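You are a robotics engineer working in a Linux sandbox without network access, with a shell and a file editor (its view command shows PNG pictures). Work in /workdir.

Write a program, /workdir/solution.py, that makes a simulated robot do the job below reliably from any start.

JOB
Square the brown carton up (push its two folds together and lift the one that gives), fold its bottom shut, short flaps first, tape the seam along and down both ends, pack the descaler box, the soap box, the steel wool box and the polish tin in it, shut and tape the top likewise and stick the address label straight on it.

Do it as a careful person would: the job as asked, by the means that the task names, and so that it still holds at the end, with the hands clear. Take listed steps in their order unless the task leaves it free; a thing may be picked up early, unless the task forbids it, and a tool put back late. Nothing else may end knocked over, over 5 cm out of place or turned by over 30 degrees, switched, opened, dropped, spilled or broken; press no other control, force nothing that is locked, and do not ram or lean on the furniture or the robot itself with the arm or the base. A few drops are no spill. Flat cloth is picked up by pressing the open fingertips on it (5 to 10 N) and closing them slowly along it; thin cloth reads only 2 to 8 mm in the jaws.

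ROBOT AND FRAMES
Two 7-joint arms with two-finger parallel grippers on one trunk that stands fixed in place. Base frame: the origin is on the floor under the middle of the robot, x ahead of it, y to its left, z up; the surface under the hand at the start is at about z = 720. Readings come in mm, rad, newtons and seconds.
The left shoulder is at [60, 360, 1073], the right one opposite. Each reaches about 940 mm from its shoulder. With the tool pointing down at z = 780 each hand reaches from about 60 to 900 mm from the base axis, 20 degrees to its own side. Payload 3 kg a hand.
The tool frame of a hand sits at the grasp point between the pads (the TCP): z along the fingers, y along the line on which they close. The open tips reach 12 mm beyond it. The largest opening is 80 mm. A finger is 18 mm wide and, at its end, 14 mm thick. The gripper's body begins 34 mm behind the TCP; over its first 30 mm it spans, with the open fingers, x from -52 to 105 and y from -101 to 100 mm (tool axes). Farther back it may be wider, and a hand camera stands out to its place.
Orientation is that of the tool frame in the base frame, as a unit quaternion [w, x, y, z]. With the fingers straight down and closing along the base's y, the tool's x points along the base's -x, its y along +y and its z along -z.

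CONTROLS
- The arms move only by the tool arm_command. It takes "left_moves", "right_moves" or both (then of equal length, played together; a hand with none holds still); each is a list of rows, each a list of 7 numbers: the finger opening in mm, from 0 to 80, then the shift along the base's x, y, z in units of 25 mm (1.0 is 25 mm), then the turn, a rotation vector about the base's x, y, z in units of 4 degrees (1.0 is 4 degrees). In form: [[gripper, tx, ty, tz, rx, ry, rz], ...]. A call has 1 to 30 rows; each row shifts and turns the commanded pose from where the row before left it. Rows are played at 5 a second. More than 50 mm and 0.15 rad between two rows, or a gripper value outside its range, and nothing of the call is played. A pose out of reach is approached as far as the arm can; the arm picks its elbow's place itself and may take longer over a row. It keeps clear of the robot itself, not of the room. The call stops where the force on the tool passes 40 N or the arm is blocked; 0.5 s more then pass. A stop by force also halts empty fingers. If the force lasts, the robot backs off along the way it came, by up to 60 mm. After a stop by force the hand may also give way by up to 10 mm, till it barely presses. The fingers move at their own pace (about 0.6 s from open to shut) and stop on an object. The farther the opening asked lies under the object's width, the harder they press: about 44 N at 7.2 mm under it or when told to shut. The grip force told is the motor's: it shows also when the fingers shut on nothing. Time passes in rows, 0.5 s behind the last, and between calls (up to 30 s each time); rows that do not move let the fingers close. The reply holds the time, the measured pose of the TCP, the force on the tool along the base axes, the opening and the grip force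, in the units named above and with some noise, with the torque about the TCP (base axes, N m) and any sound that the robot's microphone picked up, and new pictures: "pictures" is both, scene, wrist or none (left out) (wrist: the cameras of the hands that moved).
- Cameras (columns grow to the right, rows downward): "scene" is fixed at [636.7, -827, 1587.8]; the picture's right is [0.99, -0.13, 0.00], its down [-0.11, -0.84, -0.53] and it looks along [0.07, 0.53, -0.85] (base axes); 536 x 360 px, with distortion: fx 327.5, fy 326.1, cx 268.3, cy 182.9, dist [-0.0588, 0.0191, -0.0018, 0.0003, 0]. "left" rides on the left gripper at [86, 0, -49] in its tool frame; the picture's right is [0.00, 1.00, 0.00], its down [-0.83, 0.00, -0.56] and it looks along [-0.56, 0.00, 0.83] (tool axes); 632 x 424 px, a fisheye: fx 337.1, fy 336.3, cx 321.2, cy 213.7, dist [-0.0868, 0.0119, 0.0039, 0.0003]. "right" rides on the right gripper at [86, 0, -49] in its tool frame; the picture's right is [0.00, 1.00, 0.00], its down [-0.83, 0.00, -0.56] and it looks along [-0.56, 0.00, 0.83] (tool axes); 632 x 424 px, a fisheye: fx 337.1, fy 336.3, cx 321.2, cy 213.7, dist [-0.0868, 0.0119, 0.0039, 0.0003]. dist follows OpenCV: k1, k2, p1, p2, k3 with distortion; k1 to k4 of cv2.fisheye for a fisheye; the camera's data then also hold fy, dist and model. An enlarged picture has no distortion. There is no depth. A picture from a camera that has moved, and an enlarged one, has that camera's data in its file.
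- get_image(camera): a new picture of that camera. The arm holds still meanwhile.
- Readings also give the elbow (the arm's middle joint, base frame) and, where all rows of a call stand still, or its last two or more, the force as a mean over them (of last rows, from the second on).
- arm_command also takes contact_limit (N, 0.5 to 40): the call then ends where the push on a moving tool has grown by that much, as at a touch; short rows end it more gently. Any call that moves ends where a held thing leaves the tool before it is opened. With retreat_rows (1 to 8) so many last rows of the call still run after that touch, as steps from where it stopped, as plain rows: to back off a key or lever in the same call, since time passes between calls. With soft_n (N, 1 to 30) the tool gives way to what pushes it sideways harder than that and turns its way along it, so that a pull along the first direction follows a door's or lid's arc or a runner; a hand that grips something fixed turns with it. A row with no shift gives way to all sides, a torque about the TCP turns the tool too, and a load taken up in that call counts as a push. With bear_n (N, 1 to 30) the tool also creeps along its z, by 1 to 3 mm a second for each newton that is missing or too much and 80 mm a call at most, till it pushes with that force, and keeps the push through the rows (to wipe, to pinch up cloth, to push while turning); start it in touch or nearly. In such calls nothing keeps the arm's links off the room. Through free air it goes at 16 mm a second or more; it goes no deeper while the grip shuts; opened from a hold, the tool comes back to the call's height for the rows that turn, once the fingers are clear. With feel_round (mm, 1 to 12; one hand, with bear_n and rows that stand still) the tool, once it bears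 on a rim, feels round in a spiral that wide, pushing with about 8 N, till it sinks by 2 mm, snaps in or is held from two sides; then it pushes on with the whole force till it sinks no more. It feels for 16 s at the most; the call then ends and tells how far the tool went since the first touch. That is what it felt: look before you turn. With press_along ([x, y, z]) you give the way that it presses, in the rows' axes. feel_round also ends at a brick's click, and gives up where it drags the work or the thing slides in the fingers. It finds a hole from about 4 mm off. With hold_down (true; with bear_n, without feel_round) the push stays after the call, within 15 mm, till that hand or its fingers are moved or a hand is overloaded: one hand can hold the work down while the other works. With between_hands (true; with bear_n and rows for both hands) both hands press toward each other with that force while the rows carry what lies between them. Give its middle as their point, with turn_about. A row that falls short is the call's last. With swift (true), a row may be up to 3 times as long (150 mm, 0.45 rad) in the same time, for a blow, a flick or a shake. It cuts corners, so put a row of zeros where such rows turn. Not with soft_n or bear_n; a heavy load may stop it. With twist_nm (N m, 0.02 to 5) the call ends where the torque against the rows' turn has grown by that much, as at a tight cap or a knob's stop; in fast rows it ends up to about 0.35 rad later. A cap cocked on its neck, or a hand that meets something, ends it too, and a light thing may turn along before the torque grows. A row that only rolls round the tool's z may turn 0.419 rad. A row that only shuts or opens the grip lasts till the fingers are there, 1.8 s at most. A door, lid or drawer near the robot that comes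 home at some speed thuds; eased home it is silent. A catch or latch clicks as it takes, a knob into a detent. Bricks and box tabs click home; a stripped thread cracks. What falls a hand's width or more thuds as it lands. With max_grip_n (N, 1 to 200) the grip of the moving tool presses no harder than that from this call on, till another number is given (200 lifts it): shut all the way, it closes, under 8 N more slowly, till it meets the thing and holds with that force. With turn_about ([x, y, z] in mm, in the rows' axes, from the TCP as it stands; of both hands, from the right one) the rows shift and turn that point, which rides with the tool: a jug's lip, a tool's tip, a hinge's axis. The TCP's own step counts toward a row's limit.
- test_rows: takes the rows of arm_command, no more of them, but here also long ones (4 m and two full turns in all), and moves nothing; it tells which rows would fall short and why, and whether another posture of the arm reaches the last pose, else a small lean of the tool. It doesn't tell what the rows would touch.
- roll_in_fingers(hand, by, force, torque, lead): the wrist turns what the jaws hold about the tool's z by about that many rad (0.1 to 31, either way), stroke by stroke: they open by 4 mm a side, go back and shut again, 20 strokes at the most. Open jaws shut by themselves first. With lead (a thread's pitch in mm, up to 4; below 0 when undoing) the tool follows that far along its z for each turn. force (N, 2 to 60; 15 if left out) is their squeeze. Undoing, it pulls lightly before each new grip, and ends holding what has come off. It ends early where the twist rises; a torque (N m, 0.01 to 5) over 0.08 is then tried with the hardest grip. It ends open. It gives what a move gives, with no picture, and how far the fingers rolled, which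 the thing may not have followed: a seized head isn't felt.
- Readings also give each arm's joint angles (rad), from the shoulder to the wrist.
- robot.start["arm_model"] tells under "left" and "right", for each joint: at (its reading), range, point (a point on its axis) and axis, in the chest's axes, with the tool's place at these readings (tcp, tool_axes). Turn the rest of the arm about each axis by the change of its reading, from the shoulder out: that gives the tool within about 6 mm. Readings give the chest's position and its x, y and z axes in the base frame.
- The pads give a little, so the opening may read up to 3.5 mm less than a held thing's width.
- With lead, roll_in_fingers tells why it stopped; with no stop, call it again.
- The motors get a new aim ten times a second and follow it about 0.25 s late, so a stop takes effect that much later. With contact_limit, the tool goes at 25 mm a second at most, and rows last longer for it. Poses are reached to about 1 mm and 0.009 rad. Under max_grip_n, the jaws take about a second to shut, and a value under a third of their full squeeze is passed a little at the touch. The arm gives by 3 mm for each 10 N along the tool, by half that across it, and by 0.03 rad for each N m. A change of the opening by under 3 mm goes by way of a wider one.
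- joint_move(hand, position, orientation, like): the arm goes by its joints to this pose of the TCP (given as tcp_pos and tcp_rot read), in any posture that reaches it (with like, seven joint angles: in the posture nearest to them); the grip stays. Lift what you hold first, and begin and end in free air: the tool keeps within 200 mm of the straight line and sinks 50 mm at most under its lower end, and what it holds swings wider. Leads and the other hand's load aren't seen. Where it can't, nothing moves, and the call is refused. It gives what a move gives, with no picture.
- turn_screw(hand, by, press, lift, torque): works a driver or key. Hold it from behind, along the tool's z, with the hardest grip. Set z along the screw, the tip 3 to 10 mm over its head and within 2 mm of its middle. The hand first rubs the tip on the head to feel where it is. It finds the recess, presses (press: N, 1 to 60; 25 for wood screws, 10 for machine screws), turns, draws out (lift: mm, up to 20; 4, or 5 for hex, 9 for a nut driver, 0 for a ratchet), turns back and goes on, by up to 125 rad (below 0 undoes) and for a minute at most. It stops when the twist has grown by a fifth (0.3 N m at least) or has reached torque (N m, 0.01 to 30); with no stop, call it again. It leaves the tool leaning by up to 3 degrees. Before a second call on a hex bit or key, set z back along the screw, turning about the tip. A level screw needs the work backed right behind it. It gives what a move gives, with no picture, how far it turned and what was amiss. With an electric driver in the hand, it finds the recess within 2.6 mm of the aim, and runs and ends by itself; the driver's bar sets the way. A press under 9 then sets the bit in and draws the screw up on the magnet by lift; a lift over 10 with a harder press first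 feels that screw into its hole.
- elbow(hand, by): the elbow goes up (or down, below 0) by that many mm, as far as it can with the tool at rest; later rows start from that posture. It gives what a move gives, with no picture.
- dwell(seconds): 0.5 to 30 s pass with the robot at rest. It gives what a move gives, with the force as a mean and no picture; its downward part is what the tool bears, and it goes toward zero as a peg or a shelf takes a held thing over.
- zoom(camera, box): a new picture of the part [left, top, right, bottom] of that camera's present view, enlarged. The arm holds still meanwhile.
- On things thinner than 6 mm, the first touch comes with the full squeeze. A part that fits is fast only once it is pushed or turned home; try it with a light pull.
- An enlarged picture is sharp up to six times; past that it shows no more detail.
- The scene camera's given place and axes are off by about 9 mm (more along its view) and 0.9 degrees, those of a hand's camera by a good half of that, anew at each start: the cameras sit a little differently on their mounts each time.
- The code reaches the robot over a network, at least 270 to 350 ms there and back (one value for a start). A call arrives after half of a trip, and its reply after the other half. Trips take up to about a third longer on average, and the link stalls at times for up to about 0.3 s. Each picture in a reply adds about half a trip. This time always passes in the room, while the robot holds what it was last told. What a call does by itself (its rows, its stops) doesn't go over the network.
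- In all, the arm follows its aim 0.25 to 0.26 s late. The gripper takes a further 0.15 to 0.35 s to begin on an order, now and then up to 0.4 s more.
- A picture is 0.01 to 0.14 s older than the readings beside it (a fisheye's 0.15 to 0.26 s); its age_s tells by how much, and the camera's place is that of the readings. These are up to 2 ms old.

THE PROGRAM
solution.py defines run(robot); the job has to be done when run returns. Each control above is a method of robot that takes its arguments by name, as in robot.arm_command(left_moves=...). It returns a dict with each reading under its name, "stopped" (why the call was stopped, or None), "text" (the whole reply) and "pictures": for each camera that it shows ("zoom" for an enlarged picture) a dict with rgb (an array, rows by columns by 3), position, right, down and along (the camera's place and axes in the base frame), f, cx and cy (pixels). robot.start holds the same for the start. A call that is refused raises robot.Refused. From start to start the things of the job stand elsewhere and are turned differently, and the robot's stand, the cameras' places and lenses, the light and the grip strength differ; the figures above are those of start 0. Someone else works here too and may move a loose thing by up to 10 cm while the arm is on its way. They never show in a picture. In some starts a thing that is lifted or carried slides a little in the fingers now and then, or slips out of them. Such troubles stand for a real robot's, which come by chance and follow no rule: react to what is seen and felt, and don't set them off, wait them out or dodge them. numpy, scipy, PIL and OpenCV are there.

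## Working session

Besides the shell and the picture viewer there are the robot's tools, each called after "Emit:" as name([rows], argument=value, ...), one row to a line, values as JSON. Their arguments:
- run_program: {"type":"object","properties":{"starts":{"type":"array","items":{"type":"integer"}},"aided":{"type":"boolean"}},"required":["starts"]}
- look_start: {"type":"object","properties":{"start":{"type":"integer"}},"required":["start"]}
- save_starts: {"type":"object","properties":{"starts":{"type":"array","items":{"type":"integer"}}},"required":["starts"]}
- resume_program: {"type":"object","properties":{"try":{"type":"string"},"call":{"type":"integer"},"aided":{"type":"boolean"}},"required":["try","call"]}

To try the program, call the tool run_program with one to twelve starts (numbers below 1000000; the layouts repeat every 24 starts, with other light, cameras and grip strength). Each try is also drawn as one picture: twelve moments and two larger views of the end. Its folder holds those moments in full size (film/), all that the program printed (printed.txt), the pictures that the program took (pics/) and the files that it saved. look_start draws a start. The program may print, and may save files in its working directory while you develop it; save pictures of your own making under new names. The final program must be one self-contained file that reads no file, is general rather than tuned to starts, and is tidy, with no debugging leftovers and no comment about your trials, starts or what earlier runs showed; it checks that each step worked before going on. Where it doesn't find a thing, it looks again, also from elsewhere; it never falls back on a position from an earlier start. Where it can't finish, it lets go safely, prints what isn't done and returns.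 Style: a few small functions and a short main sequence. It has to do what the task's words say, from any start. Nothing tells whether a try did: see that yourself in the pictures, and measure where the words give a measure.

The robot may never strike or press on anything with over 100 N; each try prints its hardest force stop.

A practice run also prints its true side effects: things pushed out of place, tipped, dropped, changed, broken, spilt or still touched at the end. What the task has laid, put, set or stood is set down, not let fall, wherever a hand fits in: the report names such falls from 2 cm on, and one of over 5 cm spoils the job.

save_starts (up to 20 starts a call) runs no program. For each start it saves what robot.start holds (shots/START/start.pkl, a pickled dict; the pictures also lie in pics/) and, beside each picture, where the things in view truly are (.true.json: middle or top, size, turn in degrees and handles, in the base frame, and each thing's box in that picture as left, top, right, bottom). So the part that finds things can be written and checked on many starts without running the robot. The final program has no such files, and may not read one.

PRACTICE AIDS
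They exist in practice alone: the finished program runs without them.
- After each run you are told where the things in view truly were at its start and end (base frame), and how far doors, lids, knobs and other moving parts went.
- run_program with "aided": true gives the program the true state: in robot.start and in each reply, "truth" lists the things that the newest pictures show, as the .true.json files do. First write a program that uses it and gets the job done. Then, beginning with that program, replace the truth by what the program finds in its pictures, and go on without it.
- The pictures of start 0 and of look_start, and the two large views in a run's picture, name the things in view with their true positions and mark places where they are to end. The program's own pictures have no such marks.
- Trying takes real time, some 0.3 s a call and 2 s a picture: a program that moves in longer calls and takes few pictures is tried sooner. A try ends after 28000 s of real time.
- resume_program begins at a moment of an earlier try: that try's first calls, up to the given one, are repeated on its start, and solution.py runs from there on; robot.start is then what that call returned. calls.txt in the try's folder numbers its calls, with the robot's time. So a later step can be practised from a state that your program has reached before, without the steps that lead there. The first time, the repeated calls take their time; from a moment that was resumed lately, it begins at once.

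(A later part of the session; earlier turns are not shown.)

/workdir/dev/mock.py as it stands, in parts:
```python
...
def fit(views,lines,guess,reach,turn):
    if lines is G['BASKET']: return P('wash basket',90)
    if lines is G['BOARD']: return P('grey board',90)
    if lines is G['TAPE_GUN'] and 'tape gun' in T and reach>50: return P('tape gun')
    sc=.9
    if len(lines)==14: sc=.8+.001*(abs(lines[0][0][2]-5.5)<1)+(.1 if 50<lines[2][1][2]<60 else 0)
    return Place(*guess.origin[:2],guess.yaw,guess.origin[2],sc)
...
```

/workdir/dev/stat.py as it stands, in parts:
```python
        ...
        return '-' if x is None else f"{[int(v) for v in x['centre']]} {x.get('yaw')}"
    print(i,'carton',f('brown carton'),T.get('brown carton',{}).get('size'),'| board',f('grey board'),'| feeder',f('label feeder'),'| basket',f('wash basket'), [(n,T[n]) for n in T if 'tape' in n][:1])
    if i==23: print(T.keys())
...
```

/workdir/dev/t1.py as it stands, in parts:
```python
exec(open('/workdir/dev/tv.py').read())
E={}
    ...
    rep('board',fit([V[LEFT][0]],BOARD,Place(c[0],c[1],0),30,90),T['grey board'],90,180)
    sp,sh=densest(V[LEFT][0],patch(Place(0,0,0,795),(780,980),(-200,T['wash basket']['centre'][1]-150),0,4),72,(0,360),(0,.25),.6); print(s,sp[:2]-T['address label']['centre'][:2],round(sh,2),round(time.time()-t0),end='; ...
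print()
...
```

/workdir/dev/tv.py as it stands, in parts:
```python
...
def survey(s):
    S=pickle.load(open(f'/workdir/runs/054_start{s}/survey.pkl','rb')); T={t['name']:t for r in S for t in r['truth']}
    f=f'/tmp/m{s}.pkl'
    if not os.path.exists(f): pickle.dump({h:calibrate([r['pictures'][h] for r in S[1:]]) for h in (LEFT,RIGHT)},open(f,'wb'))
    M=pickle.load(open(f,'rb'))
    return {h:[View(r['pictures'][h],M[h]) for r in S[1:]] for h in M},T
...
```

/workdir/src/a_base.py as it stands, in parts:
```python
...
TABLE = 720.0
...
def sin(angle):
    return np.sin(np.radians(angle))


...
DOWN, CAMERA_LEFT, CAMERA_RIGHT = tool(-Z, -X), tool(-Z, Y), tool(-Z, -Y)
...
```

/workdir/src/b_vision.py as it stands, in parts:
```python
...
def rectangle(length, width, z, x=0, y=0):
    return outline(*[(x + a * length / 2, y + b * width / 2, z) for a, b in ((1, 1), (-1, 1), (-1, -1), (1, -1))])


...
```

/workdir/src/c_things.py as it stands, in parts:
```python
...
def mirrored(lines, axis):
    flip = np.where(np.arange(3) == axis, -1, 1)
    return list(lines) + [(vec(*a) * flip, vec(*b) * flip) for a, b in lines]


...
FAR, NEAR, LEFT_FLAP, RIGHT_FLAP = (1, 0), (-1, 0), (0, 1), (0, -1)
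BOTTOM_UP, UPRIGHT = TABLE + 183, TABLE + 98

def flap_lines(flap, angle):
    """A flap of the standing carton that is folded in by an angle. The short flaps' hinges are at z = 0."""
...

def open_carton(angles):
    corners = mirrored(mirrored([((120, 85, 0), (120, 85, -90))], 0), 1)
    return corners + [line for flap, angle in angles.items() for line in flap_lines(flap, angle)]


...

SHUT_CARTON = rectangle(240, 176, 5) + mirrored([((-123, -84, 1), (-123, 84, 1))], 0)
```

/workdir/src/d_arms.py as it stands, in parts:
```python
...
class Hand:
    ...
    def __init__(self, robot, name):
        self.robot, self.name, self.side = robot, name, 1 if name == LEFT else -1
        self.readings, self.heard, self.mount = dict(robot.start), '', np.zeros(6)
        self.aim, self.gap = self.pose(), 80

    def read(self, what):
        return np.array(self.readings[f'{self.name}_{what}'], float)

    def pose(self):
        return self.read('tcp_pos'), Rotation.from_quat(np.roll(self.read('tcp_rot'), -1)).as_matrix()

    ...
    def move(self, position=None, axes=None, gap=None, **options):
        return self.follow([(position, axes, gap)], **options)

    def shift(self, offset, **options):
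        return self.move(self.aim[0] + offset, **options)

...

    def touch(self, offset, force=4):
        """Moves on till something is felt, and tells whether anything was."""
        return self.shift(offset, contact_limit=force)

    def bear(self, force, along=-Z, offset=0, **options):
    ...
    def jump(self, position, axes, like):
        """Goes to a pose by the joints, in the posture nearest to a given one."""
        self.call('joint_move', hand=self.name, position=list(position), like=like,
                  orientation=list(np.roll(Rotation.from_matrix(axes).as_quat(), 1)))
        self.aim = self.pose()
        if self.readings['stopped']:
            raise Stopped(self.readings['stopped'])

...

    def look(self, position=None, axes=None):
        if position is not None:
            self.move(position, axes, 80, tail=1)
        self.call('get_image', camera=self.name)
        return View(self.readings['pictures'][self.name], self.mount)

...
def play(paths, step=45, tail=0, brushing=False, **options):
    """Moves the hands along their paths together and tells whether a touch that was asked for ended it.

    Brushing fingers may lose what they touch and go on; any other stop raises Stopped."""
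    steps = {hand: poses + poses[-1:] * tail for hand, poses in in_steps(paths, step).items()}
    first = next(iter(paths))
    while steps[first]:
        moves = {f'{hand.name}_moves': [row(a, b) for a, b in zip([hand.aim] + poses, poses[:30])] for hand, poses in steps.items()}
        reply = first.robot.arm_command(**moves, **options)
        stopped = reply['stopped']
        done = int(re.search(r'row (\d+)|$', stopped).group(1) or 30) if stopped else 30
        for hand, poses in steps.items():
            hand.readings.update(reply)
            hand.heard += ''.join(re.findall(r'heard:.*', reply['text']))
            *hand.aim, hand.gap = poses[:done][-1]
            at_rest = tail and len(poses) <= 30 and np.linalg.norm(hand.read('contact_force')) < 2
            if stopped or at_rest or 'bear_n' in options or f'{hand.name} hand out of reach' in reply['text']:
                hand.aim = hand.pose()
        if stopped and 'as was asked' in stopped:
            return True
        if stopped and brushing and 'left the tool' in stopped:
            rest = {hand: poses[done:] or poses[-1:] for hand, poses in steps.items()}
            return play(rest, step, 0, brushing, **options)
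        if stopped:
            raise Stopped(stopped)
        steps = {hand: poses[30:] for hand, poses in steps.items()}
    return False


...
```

View /workdir/view/a.png

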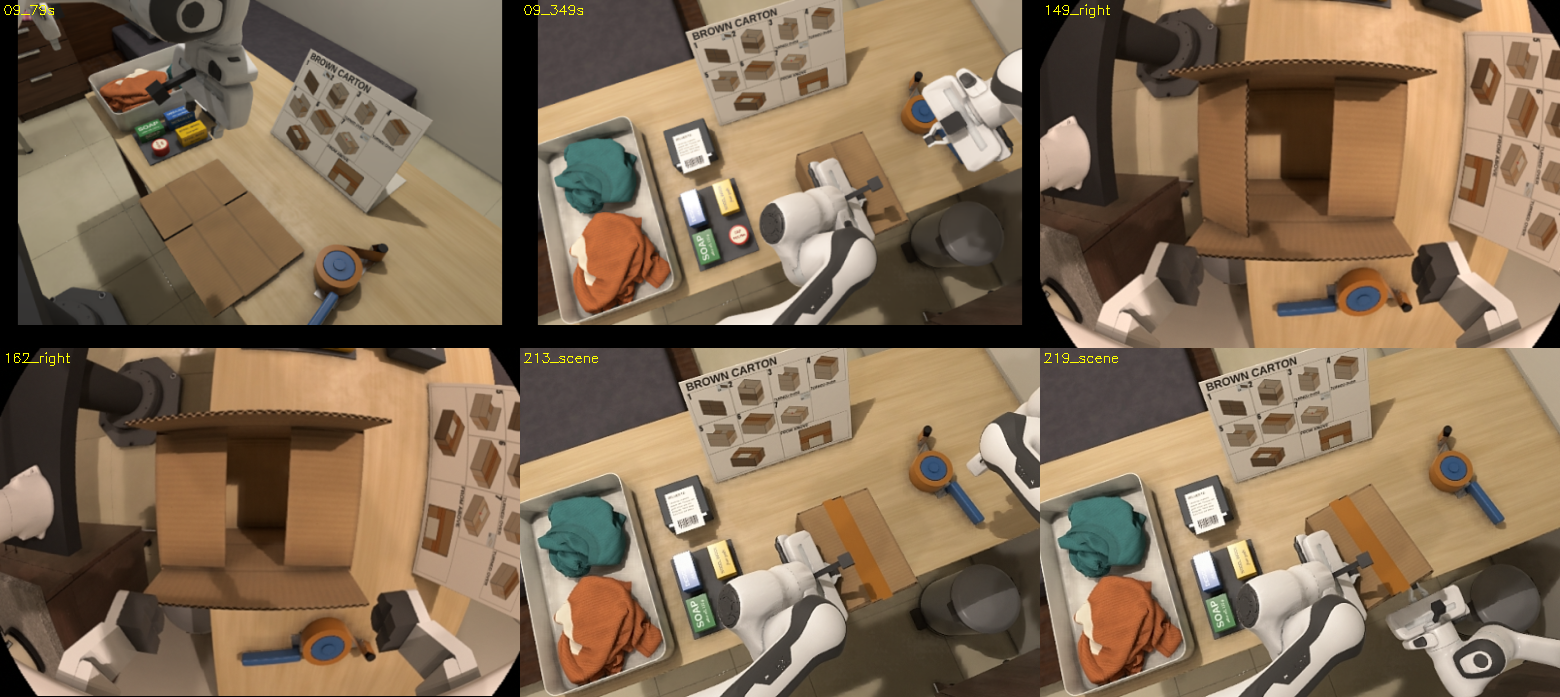

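```bash
cd /workdir && grep ":534" runs/056_start17/log.txt | cut -c1-120; grep -h ":548" runs/056_start{0,21}/log.txt | cut -c1-110;  ls -l --time-style=full-iso runs/054_*/solution.py runs/054_*/printed.txt | awk '{print $7,$9}' | cut -c1-8,19- | sort | tr '\n' ' '; grep -c draw_near:534 runs/056_start0/log.txt; grep "flat (" runs/056_start0/log.txt
```

```text
27 67s open_up/draw_near:534 B r[601,-382,745] F[3,-1,8] M[-0.3,-0.0,0.1] g79.9  
35 88s open_up/draw_near:534 B r[609,-388,745] F[3,0,6] M[-0.2,-0.0,0.1] g79.9  
43 100s open_up/draw_near:534 B r[610,-388,746] F[0,-2,8] M[-0.2,-0.0,-0.1] g79.9  
51 112s open_up/draw_near:534 B r[610,-387,745] F[1,1,9] M[-0.0,0.0,-0.0] g79.9  
59 124s open_up/draw_near:534 B r[609,-388,746] F[0,0,8] M[-0.3,-0.0,-0.1] g79.8  
67 136s open_up/draw_near:534 B r[608,-388,746] F[-3,-1,7] M[-0.3,0.1,-0.1] g79.9  
38 84s open_up/push_folds:548  l[610,-233,735] F[0,0,0] M[0.0,0.0,0.0] g0.1 touch 
40 87s open_up/push_folds:548  r[608,-688,732] F[0,-1,0] M[0.0,0.0,0.0] g0.0 touch 
62 119s open_up/push_folds:548  l[621,-113,732] F[-1,0,1] M[0.0,-0.0,0.0] g0.2 touch 
64 122s open_up/push_folds:548  r[600,-565,732] F[0,0,0] M[-0.0,-0.0,0.0] g0.1 touch 
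00:49:48 runs/054_start0/solution.py 00:49:48 runs/054_start11/solution.py 00:49:48 runs/054_start3/solution.py 00:49:48 runs/054_start6/solution.py 00:50:29 runs/054_start2/solution.py 00:50:31 runs/054_start17/solution.py 00:50:31 runs/054_start3/printed.txt 00:50:31 runs/054_start4/solution.py 00:50:31 runs/054_start8/solution.py 00:50:32 runs/054_start11/printed.txt 00:50:32 runs/054_start6/printed.txt 00:50:33 runs/054_start0/printed.txt 00:51:08 runs/054_start2/printed.txt 00:51:09 runs/054_start1/solution.py 00:51:09 runs/054_start8/printed.txt 00:51:11 runs/054_start9/solution.py 00:51:12 runs/054_start12/solution.py 00:51:12 runs/054_start17/printed.txt 00:51:12 runs/054_start4/printed.txt 00:51:13 runs/054_start14/solution.py 00:51:43 runs/054_start1/printed.txt 00:51:45 runs/054_start9/printed.txt 00:51:46 runs/054_start12/printed.txt 00:51:47 runs/054_start14/printed.txt 2
   flat (673.0,-382.0/-2.5 s0.54)
   flat (603.6,-364.4/0.0 s0.55)
   flat (609.4,-370.6/0.0 s0.56)
```

```bash
cd /workdir && python3 - <<'E'
exec(open('/workdir/dev/tv.py').read())
V,T=survey(0); print(T['label feeder'],T['address label'],T['wash basket'],[n for n in T])
import re
s=open('src/d_arms.py').read()
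s=s.replace('''    def touch(self, offset, force=4):
        """Moves on till something is felt, and tells whether anything was."""
        return self.shift(offset, contact_limit=force)
''','''    def touch(self, offset, force=4, step=4):
        """Moves on till something is felt, and tells whether anything was."""
        return self.shift(offset, step=step, contact_limit=force)
''')
s=s.replace("if stopped and 'as was asked' in stopped:","if stopped and 'contact_limit' in options and 'left the tool' not in stopped:")
s=s.replace('''    def look(self, position=None, axes=None):
        if position is not None:
            self.move(position, axes, 80, tail=1)
''','''    def go_home(self, position):
        self.jump(position, DOWN, [0.44, 0.44, 0.07, 1.6, 0, 1.1, 0.5] if self.side > 0 else [-0.6, 0.2, 0, 1.7, 0, 1.1, -0.5])

    def look(self, position=None, axes=None):
        if position is not None:
            self.move(position, axes, None if self.load else 80, tail=1)
''')
s=s.replace("self.aim, self.gap = self.pose(), 80","self.aim, self.gap, self.load = self.pose(), 80, None")
open('src/d_arms.py','w').write(s)

s=open('src/c_things.py').read()
s=s.replace('''def open_carton(angles):
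    corners = mirrored(mirrored([((120, 85, 0), (120, 85, -90))], 0), 1)
    return corners + [line for flap, angle in angles.items() for line in flap_lines(flap, angle)]
''','''def skewed(lines, box):
    """The creases keep the carton two degrees out of square."""
    skew = sin(2) if box.origin[2] == BOTTOM_UP else -sin(2)
    return np.array(lines, float) @ (np.eye(3) + skew * np.outer(Y, X))


def open_carton(angles):
    corners = mirrored(mirrored([((120, 85, 0), (120, 85, -90))], 0), 1)
    return corners + [line for flap, angle in angles.items() for line in flap_lines(flap, angle)]
''')
s=s.replace("SHUT_CARTON = rectangle(240, 176, 5) + mirrored([((-123, -84, 1), (-123, 84, 1))], 0)","SHUT_CARTON = mirrored([((-117, 88, 4), (117, 88, 4))], 1) + mirrored([((123, -84, 1), (123, 84, 1))], 0)")
s=s.replace("BOTTOM_UP, UPRIGHT = TABLE + 183, TABLE + 98","UNFOLDED = dict.fromkeys((FAR, NEAR, LEFT_FLAP, RIGHT_FLAP), 0)\nBOTTOM_UP, UPRIGHT = TABLE + 183, TABLE + 98")
open('src/c_things.py','w').write(s)
E
```

```text
{'name': 'label feeder', 'centre': [900.0, -69.0, 757.0], 'size': [120.0, 118.0, 75.0], 'yaw': -79.0, 'tilt': 0, 'foot_top_z': [720.0, 795.0]} {'name': 'address label', 'centre': [875.0, -74.0, 795.0], 'size': [76.0, 114.0, 0.0], 'yaw': -79.0, 'tilt': 0, 'foot_top_z': [794.0, 796.0]} {'name': 'wash basket', 'centre': [800.0, 205.0, 762.0], 'size': [290.0, 500.0, 85.0], 'yaw': -90.0, 'tilt': 0, 'foot_top_z': [720.0, 805.0]} ['brown carton', 'descaler box', 'brown carton inside', 'soap box', 'steel wool box', 'polish tin', 'address label', 'brown carton back bottom flap', 'brown carton front bottom flap', 'brown carton left bottom flap', 'orange t-shirt', 'brown carton back wall', 'grey board', 'brown carton left wall', 'wash basket', 'label feeder', 'brown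 carton left top flap', 'brown carton front top flap', 'brown carton back top flap', 'blue tape gun', 'teal t-shirt']
```

```bash
cd /workdir && ls && ls src dev runs | head -120 && wc -l src/* && cat dev/mk.sh
```

```text
dev
pics
runs
shots
solution.py
src
start0
view
dev:
cl.py
e1.py
flip.py
k1.py
k2.py
kin.py
label.py
lib0.py
mk.sh
mock.py
mock_more.py
mont.py
pack1.py
pack2.py
s12.py
s3.py
s4.py
s5.py
stat.py
t1.py
t_cal.py
tape_a_full.py
tape_b.py
tape_top.py
tile.py
top.py
tp.py
tv.py
u.py
v1.py
z_dev.py

runs:
002_start1
004_start0
005_start0
006_start0
007_start21
008_start21
009_start21
010_start21
011_start21
012_start21
013_start21
014_start21
015_start21
016_start21
017_start21
018_start21
019_start21
020_start21
021_start21
022_start21
023_start21
024_start21
025_start21
026_start21
027_start21
028_start21
029_start21
030_start21
031_start21
032_start21
033_start21
034_start21
035_start21
036_start21
037_start21
038_start21
039_start21
040_start21
041_start21
042_start21
043_start21
044_start21
045_start21
046_start21
047_start21
048_start21
049_start21
050_start21
051_start21
052_start21
053_start21
054_start0
054_start1
054_start11
054_start12
054_start14
054_start17
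054_start2
054_start3
054_start4
054_start6
054_start8
054_start9
055_start0
055_start17
055_start21
055_start6
055_start9
056_start0
056_start17
056_start21
056_start9

src:
a_base.py
b_vision.py
c_things.py
d_arms.py
e_square.py
f_flaps.py
g_tape.py
y_main.py
   70 src/a_base.py
  167 src/b_vision.py
   81 src/c_things.py
  132 src/d_arms.py
  178 src/e_square.py
  140 src/f_flaps.py
  106 src/g_tape.py
   22 src/y_main.py
  896 total
#!/bin/sh
# mk.sh [final]
cd /workdir
if [ "$1" = final ]; then cat src/[a-y]_*.py > solution.py; else cat src/[a-y]_*.py dev/z_dev.py $1 > solution.py; fi
python3 -m pyflakes solution.py 2>/dev/null; python3 -c "import runpy,os; os.chdir('/tmp'); runpy.run_path('/workdir/solution.py')"; wc -l solution.py
```

```bash
cd /workdir && cat src/a_base.py src/b_vision.py
```

```text
"""Squares a flat carton up, shuts and tapes its bottom, packs it, shuts and tapes its top and labels it.

Lengths are in mm, angles in degrees, forces in N. A carton's own frame has x along its seam.
"""
import itertools
import re

import cv2
import numpy as np
from scipy.optimize import least_squares
from scipy.spatial.transform import Rotation

LEFT, RIGHT = 'left', 'right'
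X, Y, Z = np.eye(3)
TABLE = 720.0


class Failed(Exception):
    """A step that could not be done."""


def vec(*values):
    return np.array(values, float)


def unit(v):
    return v / np.linalg.norm(v, axis=-1, keepdims=True)


def sin(angle):
    return np.sin(np.radians(angle))


def cos(angle):
    return np.cos(np.radians(angle))


def rot(axis, angle):
    return Rotation.from_rotvec(unit(axis) * np.radians(angle)).as_matrix()


def tool(fingers, camera):
    """The tool's axes, given where its fingers point and on which side its camera is."""
    z = unit(fingers)
    x = unit(camera - (camera @ z) * z)
    return np.column_stack([x, np.cross(z, x), z])


def wrap(angle, period=360):
    return (angle + period / 2) % period - period / 2


DOWN, CAMERA_LEFT, CAMERA_RIGHT = tool(-Z, -X), tool(-Z, Y), tool(-Z, -Y)


class Place:
    """A level frame; calling it turns its own coordinates into the base's."""

    def __init__(self, x, y, yaw, z=TABLE, score=0.0):
        self.origin, self.yaw, self.axes, self.score = vec(x, y, z), yaw, rot(Z, yaw), score

    def __call__(self, x, y, z):
        return self.origin + self.axes @ vec(x, y, z)

    def local(self, point):
        return (point - self.origin) @ self.axes

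    def near(self, other, shift, turn):
        return np.linalg.norm((self.origin - other.origin)[:2]) < shift and abs(wrap(self.yaw - other.yaw)) < turn


# ---------------------------------------------------------------- pictures

class View:
    """A picture of a hand's camera; mount is how far that camera sits off its given place."""

    def __init__(self, picture, mount):
        self.picture, self.rgb = picture, picture['rgb']
        given = np.column_stack([picture['right'], picture['down'], picture['along']])
        self.origin = picture['position'] + given @ mount[:3]
        self.axes = given @ Rotation.from_rotvec(np.radians(mount[3:])).as_matrix()
        self.centre, self.focal = vec(picture['cx'], picture['cy']), vec(picture['f'], picture['fy'])
        self.edges = {}

    def _stretch(self, angle):
        k, a2 = self.picture['dist'], angle * angle
        return 1 + a2 * (k[0] + a2 * (k[1] + a2 * (k[2] + a2 * k[3])))

    def project(self, points):
        p = (points - self.origin) @ self.axes
        radius = np.hypot(p[..., 0], p[..., 1]) + 1e-9
        angle = np.arctan2(radius, p[..., 2])
        return self.centre + self.focal * p[..., :2] * (angle * self._stretch(angle) / radius)[..., None]

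    def rays(self, pixels):
        p = (pixels - self.centre) / self.focal
        angle = radius = np.hypot(p[..., 0], p[..., 1]) + 1e-9
        for _ in range(10):
            angle = radius / self._stretch(angle)
        return np.concatenate([p * (np.sin(angle) / radius)[..., None], np.cos(angle)[..., None]], -1) @ self.axes.T

    def sees(self, pixels):
        """Which pixels lie in the lens's circle and clear of the open fingers."""
        u, v = np.moveaxis(pixels - self.centre, -1, 0)
        inside = (pixels > 3).all(-1) & (pixels < vec(*self.rgb.shape[1::-1]) - 4).all(-1) & (u * u + v * v < 315 ** 2)
        return inside & ((v < 85) | (np.abs(u) < 110))

    def colours(self, points):
        """The colours at points in space; NaN where the picture does not show them."""
        pixels = self.project(points)
        found = sample(self.rgb.astype(np.float32), pixels)
        found[~self.sees(pixels)] = np.nan
        return found


def sample(image, pixels):
    """Bilinear lookup."""
    u = np.clip(pixels[..., 0], 0, image.shape[1] - 1.001)
    v = np.clip(pixels[..., 1], 0, image.shape[0] - 1.001)
    i, j = v.astype(int), u.astype(int)
    a, b = (v - i)[..., None], (u - j)[..., None]
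    return (image[i, j] * (1 - b) + image[i, j + 1] * b) * (1 - a) + (image[i + 1, j] * (1 - b) + image[i + 1, j + 1] * b) * a


def calibrate(pictures):
    """Finds the camera's mount: the one with which the rays to one spot from different pictures meet."""
    sift, matcher, spots = cv2.SIFT_create(contrastThreshold=0.02), cv2.BFMatcher(), []
    for picture in pictures:
        keys, marks = sift.detectAndCompute(cv2.cvtColor(picture['rgb'], cv2.COLOR_RGB2GRAY), None)
        pixels = np.array([key.pt for key in keys]) - 0.25
        seen = View(picture, np.zeros(6)).sees(pixels)
        spots.append((pixels[seen], marks[seen]))
    pairs = []
    for i, j in itertools.combinations(range(len(pictures)), 2):
        good = [a for a, b in matcher.knnMatch(spots[i][1], spots[j][1], k=2) if a.distance < 0.75 * b.distance]
        pairs.append((i, j, spots[i][0][[m.queryIdx for m in good]], spots[j][0][[m.trainIdx for m in good]]))

    def misses(mount):
        views, parts = [View(picture, mount) for picture in pictures], []
        for i, j, first, second in pairs:
            base, a, b = unit(views[j].origin - views[i].origin), views[i].rays(first), views[j].rays(second)
            across_a, across_b = np.cross(base, a), np.cross(base, b)
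            parts.append(np.sum(across_a * b, -1) / np.sqrt(np.sum(across_a ** 2 + across_b ** 2, -1)) * views[i].focal[0])
        return np.concatenate(parts + [mount / vec(6, 6, 6, 0.6, 0.6, 0.6)])

    mount = np.zeros(6)
    for scale in (4, 1.5, 0.5):
        mount = least_squares(misses, mount, loss='cauchy', f_scale=scale, x_scale=vec(10, 10, 10, 1, 1, 1)).x
    return mount


def edge_maps(view, spread):
    """For each of eight directions, how clearly an edge runs that way within spread pixels (0 to 1)."""
    if spread not in view.edges:
        if spread:
            disc = cv2.getStructuringElement(cv2.MORPH_ELLIPSE, (2 * spread + 1,) * 2)
            maps = [cv2.dilate(m, disc) for m in edge_maps(view, 0)]
        else:
            light = cv2.GaussianBlur(np.log(view.rgb.astype(np.float32) + 20), (0, 0), 0.7)
            du, dv = cv2.Sobel(light, -1, 1, 0, scale=1 / 8), cv2.Sobel(light, -1, 0, 1, scale=1 / 8)
            across = [np.linalg.norm(dv * cos(a) - du * sin(a), axis=-1) for a in np.arange(8) * 22.5]
            clear = [np.maximum(across[k] - across[k - 4], 0) for k in range(8)]
            seen = view.sees(np.dstack(np.meshgrid(np.arange(light.shape[1]), np.arange(light.shape[0]))))
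            maps = [np.where(seen, c / (c + 0.06), 0.1).astype(np.float32) for c in clear]
        view.edges[spread] = np.stack(maps)
    return view.edges[spread]


def outline(*corners):
    """The lines round a polygon."""
    return list(zip(corners, corners[1:] + corners[:1]))


def rectangle(length, width, z, x=0, y=0):
    return outline(*[(x + a * length / 2, y + b * width / 2, z) for a, b in ((1, 1), (-1, 1), (-1, -1), (1, -1))])


def circle(radius, z, x=0, y=0):
    return outline(*[(x + radius * cos(a), y + radius * sin(a), z) for a in range(0, 360, 15)])


def match(views, lines, poses, spread=0, count=300):
    """How well the lines of a model lie on edges in the views, for each of the poses (x, y, yaw, z)."""
    lines = np.array(lines, float)
    lengths = np.linalg.norm(lines[:, 1] - lines[:, 0], axis=1)
    along = np.interp((np.arange(count) + 0.5) / count * lengths.sum(), np.r_[0, lengths.cumsum()], np.arange(len(lines) + 1))
    start, end = np.moveaxis(lines[along.astype(int)], 1, 0)
    points = start + (end - start) * (along % 1)[:, None]
    total = np.zeros(len(poses))
    for yaw in np.unique(poses[:, 2]):
        chosen = poses[:, 2] == yaw
        placed = points @ rot(Z, yaw).T + poses[chosen][:, None, [0, 1, 3]]
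        middle = placed.mean(0)
        for view in views:
            way = view.project(middle + unit(end - start) @ rot(Z, yaw).T) - view.project(middle)
            kind = np.round(np.arctan2(way[:, 1], way[:, 0]) * 8 / np.pi).astype(int) % 8
            maps = edge_maps(view, spread)
            pixels = np.clip(view.project(placed), 0, vec(*maps.shape[:0:-1]) - 1)
            pixels[..., 1] += kind * maps.shape[1]
            total[chosen] += sample(maps.reshape(-1, maps.shape[2], 1), pixels).mean((1, 2))
    return total / len(views)


def grid(middle, reach, turn, step, turn_step):
    shifts = np.arange(-(reach // step), reach // step + 1) * step
    turns = np.arange(-(turn // turn_step), turn // turn_step + 1) * turn_step
    return middle + np.array(list(itertools.product(shifts, shifts, turns, [0])))


def fit(views, lines, guess, reach, turn):
    """The place of a model within reach and turn of a guess; its score tells how well it lies on edges."""
    turn_step = np.degrees(6 / np.linalg.norm(np.array(lines, float)[..., :2], axis=-1).max())
    poses = grid(vec(*guess.origin[:2], guess.yaw, guess.origin[2]), reach, turn, 5, turn_step)
    scores, found = match(views, lines, poses, 3, 90), []
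    for _ in range(5):
        pose = poses[scores.argmax()]
        scores[(np.abs(poses - pose) < vec(8, 8, 1.5 * turn_step, 1)).all(1)] = 0
        for step, spread in ((2, 1), (1, 0), (0.4, 0)):
            nearby = grid(pose, 2 * step, 2 * step * turn_step / 5, step, step * turn_step / 5)
            fine = match(views, lines, nearby, spread)
            pose = nearby[fine.argmax()]
        found.append(Place(*pose, score=fine.max()))
    return max(found, key=lambda place: place.score)


def tinted(colours, hue, saturation, value=0.12):
    """Which colours have a hue (degrees) and a saturation in the given ranges."""
    shown = np.nan_to_num(colours).astype(np.float32).reshape(-1, 1, 3) / 255
    h, s, v = np.moveaxis(cv2.cvtColor(shown, cv2.COLOR_RGB2HSV).reshape(colours.shape), -1, 0)
    return ((h - hue[0]) % 360 <= hue[1] - hue[0]) & (s >= saturation[0]) & (s <= saturation[1]) & (v > value)


def patch(place, xs, ys, z, step=2):
    """Points over a level rectangle of a frame."""
    x, y = np.meshgrid(np.arange(xs[0], xs[1] + 1, step), np.arange(ys[0], ys[1] + 1, step))
    return np.dstack([x, y, np.full(x.shape, z)]) @ place.axes.T + place.origin
```

```bash
cd /workdir && cat src/c_things.py src/d_arms.py
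```

```text
# ---------------------------------------------------------------- the things and how they look

def mirrored(lines, axis):
    flip = np.where(np.arange(3) == axis, -1, 1)
    return list(lines) + [(vec(*a) * flip, vec(*b) * flip) for a, b in lines]


def flat_carton(rise=2.0):
    """The flat carton, about the middle of its lower long wall, with its short walls at an angle."""
    def short(x, s):
        return x, 114 - s * cos(rise), 5.5 + s * sin(rise)

    def long(x, s):
        return x, short(x, 168)[1] - s, short(x, 168)[2] + 2
    return mirrored([(short(0, 0), short(47, 0)), (short(47, 4), short(131.5, 4)), (short(131.5, 4), short(131.5, 164)),
                     (short(47, 164), short(131.5, 164)), (long(51, 1), long(137, 1)), (long(137, 1), long(137, 235)),
                     (long(0, 235), long(137, 235))], 0)


TAPE_GUN = (rectangle(127, 20, 44, -89, -17) + circle(53.5, 55, 34, 8) + circle(37, 55, 34, 8) + circle(12, 55, 140, -50.5))
LABEL, LABEL_HEIGHT = rectangle(114, 76, 0), 795.0
BOARD, BOARD_TOP = rectangle(220, 170, 6), 726.0
BASKET, BASKET_TOP = rectangle(498, 288, 85), 805.0
GOODS = {'steel wool box': ((90, 50, 42), (40, 66), 0.68), 'polish tin': ((54, 54, 31), (340, 374), 0.4),
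         'soap box': ((85, 54, 32), (95, 165), 0.3), 'descaler box': ((95, 45, 50), (196, 245), 0.35)}


def good_lines(size):
    length, width, height = size
    if length == width:
        return circle(length / 2, height) + circle(length / 2, 0)[::2]
    return rectangle(length, width, height) * 2 + rectangle(length, width, 0)


def find_good(views, name, xs, ys):
    """Looks for a good by its colour, then fits its shape. Glare can hide the colour from one view."""
    size, hue, saturation = GOODS[name]
    area = patch(Place(0, 0, 0, BOARD_TOP), xs, ys, size[2] * 0.8, 4)
    mask = np.max([tinted(view.colours(area), hue, (saturation, 1)) for view in views], 0).astype(np.float32)
    share = cv2.GaussianBlur(cv2.blur(mask, (13, 13)), (0, 0), 3)
    if share.max() < 0.06:
        return None
    spot = area.reshape(-1, 3)[share.argmax()]
    return fit(views, good_lines(size), Place(*spot[:2], 0, BOARD_TOP), 45, 0 if size[0] == size[1] else 90)



FAR, NEAR, LEFT_FLAP, RIGHT_FLAP = (1, 0), (-1, 0), (0, 1), (0, -1)
UNFOLDED = dict.fromkeys((FAR, NEAR, LEFT_FLAP, RIGHT_FLAP), 0)
BOTTOM_UP, UPRIGHT = TABLE + 183, TABLE + 98


def flap_lines(flap, angle):
    """A flap of the standing carton that is folded in by an angle. The short flaps' hinges are at z = 0."""
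    out, along = vec(*flap, 0), vec(*flap[::-1], 0) * (80 if flap[0] else 117)
    hinge = out * 121.5 if flap[0] else out * 86.5 + Z * 3.5
    up, face = Z * cos(angle) - out * sin(angle), (out * cos(angle) + Z * sin(angle)) * 1.75
    edges = [hinge + up * 85 + face] + [hinge + up * 85 - face] * int(angle < 45) + [hinge + face] * int(angle >= 45)
    return [(p - along, p + along) for p in edges] + [(hinge + side, hinge + side + up * 85) for side in (along, -along)]


def skewed(lines, box):
    """The creases keep the carton two degrees out of square."""
    skew = sin(2) if box.origin[2] == BOTTOM_UP else -sin(2)
    return np.array(lines, float) @ (np.eye(3) + skew * np.outer(Y, X))


def open_carton(angles):
    corners = mirrored(mirrored([((120, 85, 0), (120, 85, -90))], 0), 1)
    return corners + [line for flap, angle in angles.items() for line in flap_lines(flap, angle)]


def lying_carton(lean):
    """The squared carton on its long wall, about that wall's middle."""
    y, z = 172 * sin(lean), 172 * cos(lean) + 4
    return mirrored(mirrored([((51, 118, 0), (137, 118, 0))], 1) + [((137, -118, 2), (137, 118, 2))], 0) + mirrored(
        [((137, y - 118, z), (137, y + 118, z))] + [((0, y + side, z), (137, y + side, z)) for side in (-120, 120)], 0)


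SHUT_CARTON = mirrored([((-117, 88, 4), (117, 88, 4))], 1) + mirrored([((123, -84, 1), (123, 84, 1))], 0)


# ---------------------------------------------------------------- the arms

class Stopped(Failed):
    """A move that ended before its time."""


class Hand:
    """One arm with its readings, the pose that it was last told, and its camera."""

    def __init__(self, robot, name):
        self.robot, self.name, self.side = robot, name, 1 if name == LEFT else -1
        self.readings, self.heard, self.mount = dict(robot.start), '', np.zeros(6)
        self.aim, self.gap, self.load = self.pose(), 80, None

    def read(self, what):
        return np.array(self.readings[f'{self.name}_{what}'], float)

    def pose(self):
        return self.read('tcp_pos'), Rotation.from_quat(np.roll(self.read('tcp_rot'), -1)).as_matrix()

    def call(self, control, **arguments):
        self.readings.update(getattr(self.robot, control)(**arguments))

    def follow(self, path, **options):
        return play({self: path}, **options)

    def move(self, position=None, axes=None, gap=None, **options):
        return self.follow([(position, axes, gap)], **options)

    def shift(self, offset, **options):
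        return self.move(self.aim[0] + offset, **options)

    def rise(self, height, **options):
        self.shift(Z * max(height - self.aim[0][2], 0), **options)

    def touch(self, offset, force=4, step=4):
        """Moves on till something is felt, and tells whether anything was."""
        return self.shift(offset, step=step, contact_limit=force)

    def bear(self, force, along=-Z, offset=0, **options):
        """Presses with a force, on the spot or while moving, and keeps it up afterwards."""
        self.shift(offset, bear_n=force, press_along=list(along), hold_down=True, **options)

    def grip(self, force=200):
        """Shuts the fingers and tells how thick the thing between them is."""
        self.move(gap=0, tail=5, max_grip_n=force)
        return self.read('opening')

    def jump(self, position, axes, like):
        """Goes to a pose by the joints, in the posture nearest to a given one."""
        self.call('joint_move', hand=self.name, position=list(position), like=like,
                  orientation=list(np.roll(Rotation.from_matrix(axes).as_quat(), 1)))
        self.aim = self.pose()
        if self.readings['stopped']:
            raise Stopped(self.readings['stopped'])

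    def wait(self, seconds):
        self.call('dwell', seconds=seconds)

    def go_home(self, position):
        self.jump(position, DOWN, [0.44, 0.44, 0.07, 1.6, 0, 1.1, 0.5] if self.side > 0 else [-0.6, 0.2, 0, 1.7, 0, 1.1, -0.5])

    def look(self, position=None, axes=None):
        if position is not None:
            self.move(position, axes, None if self.load else 80, tail=1)
        self.call('get_image', camera=self.name)
        return View(self.readings['pictures'][self.name], self.mount)

    def reaches(self, position, axes):
        return np.linalg.norm(position - 207 * axes[:, 2] - vec(60, 360 * self.side, 1073)) < 785


def row(before, after):
    """The command that leads from one (position, axes) to the next (position, axes, gap)."""
    turn = np.degrees(Rotation.from_matrix(after[1] @ before[1].T).as_rotvec())
    return [float(after[2]), *((after[0] - before[0]) / 25).tolist(), *(turn / 4).tolist()]


def in_steps(paths, step):
    """Cuts the hands' paths of (position, axes, gap) into equally many short steps; None keeps a value."""
    steps = {hand: [(*hand.aim, hand.gap)] for hand in paths}
    for goals in zip(*paths.values()):
        goals = {hand: [old if new is None else new for old, new in zip(steps[hand][-1], goal)]
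                 for hand, goal in zip(paths, goals)}
        turns = {hand: Rotation.from_matrix(goals[hand][1] @ steps[hand][-1][1].T).as_rotvec() for hand in paths}
        count = int(max(max(np.linalg.norm(goals[hand][0] - steps[hand][-1][0]) / step, np.linalg.norm(turns[hand]) / 0.14)
                        for hand in paths) - 1e-6) + 1
        for hand, (position, _, gap) in goals.items():
            start, axes, _ = steps[hand][-1]
            steps[hand] += [(start + (position - start) * t, Rotation.from_rotvec(turns[hand] * t).as_matrix() @ axes, gap)
                            for t in np.arange(1, count + 1) / count]
    return {hand: poses[1:] for hand, poses in steps.items()}


def play(paths, step=45, tail=0, brushing=False, **options):
    """Moves the hands along their paths together and tells whether a touch that was asked for ended it.

    Brushing fingers may lose what they touch and go on; any other stop raises Stopped."""
    steps = {hand: poses + poses[-1:] * tail for hand, poses in in_steps(paths, step).items()}
    first = next(iter(paths))
    while steps[first]:
        moves = {f'{hand.name}_moves': [row(a, b) for a, b in zip([hand.aim] + poses, poses[:30])] for hand, poses in steps.items()}
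        reply = first.robot.arm_command(**moves, **options)
        stopped = reply['stopped']
        done = int(re.search(r'row (\d+)|$', stopped).group(1) or 30) if stopped else 30
        for hand, poses in steps.items():
            hand.readings.update(reply)
            hand.heard += ''.join(re.findall(r'heard:.*', reply['text']))
            *hand.aim, hand.gap = poses[:done][-1]
            at_rest = tail and len(poses) <= 30 and np.linalg.norm(hand.read('contact_force')) < 2
            if stopped or at_rest or 'bear_n' in options or f'{hand.name} hand out of reach' in reply['text']:
                hand.aim = hand.pose()
        if stopped and 'contact_limit' in options and 'left the tool' not in stopped:
            return True
        if stopped and brushing and 'left the tool' in stopped:
            rest = {hand: poses[done:] or poses[-1:] for hand, poses in steps.items()}
            return play(rest, step, 0, brushing, **options)
        if stopped:
            raise Stopped(stopped)
        steps = {hand: poses[30:] for hand, poses in steps.items()}
    return False


def attempt(what, step, *arguments, tries=3):
    """Repeats a step till it reports success."""
    for _ in range(tries):
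        result = step(*arguments)
        if result:
            return result
    raise Failed(what)
```

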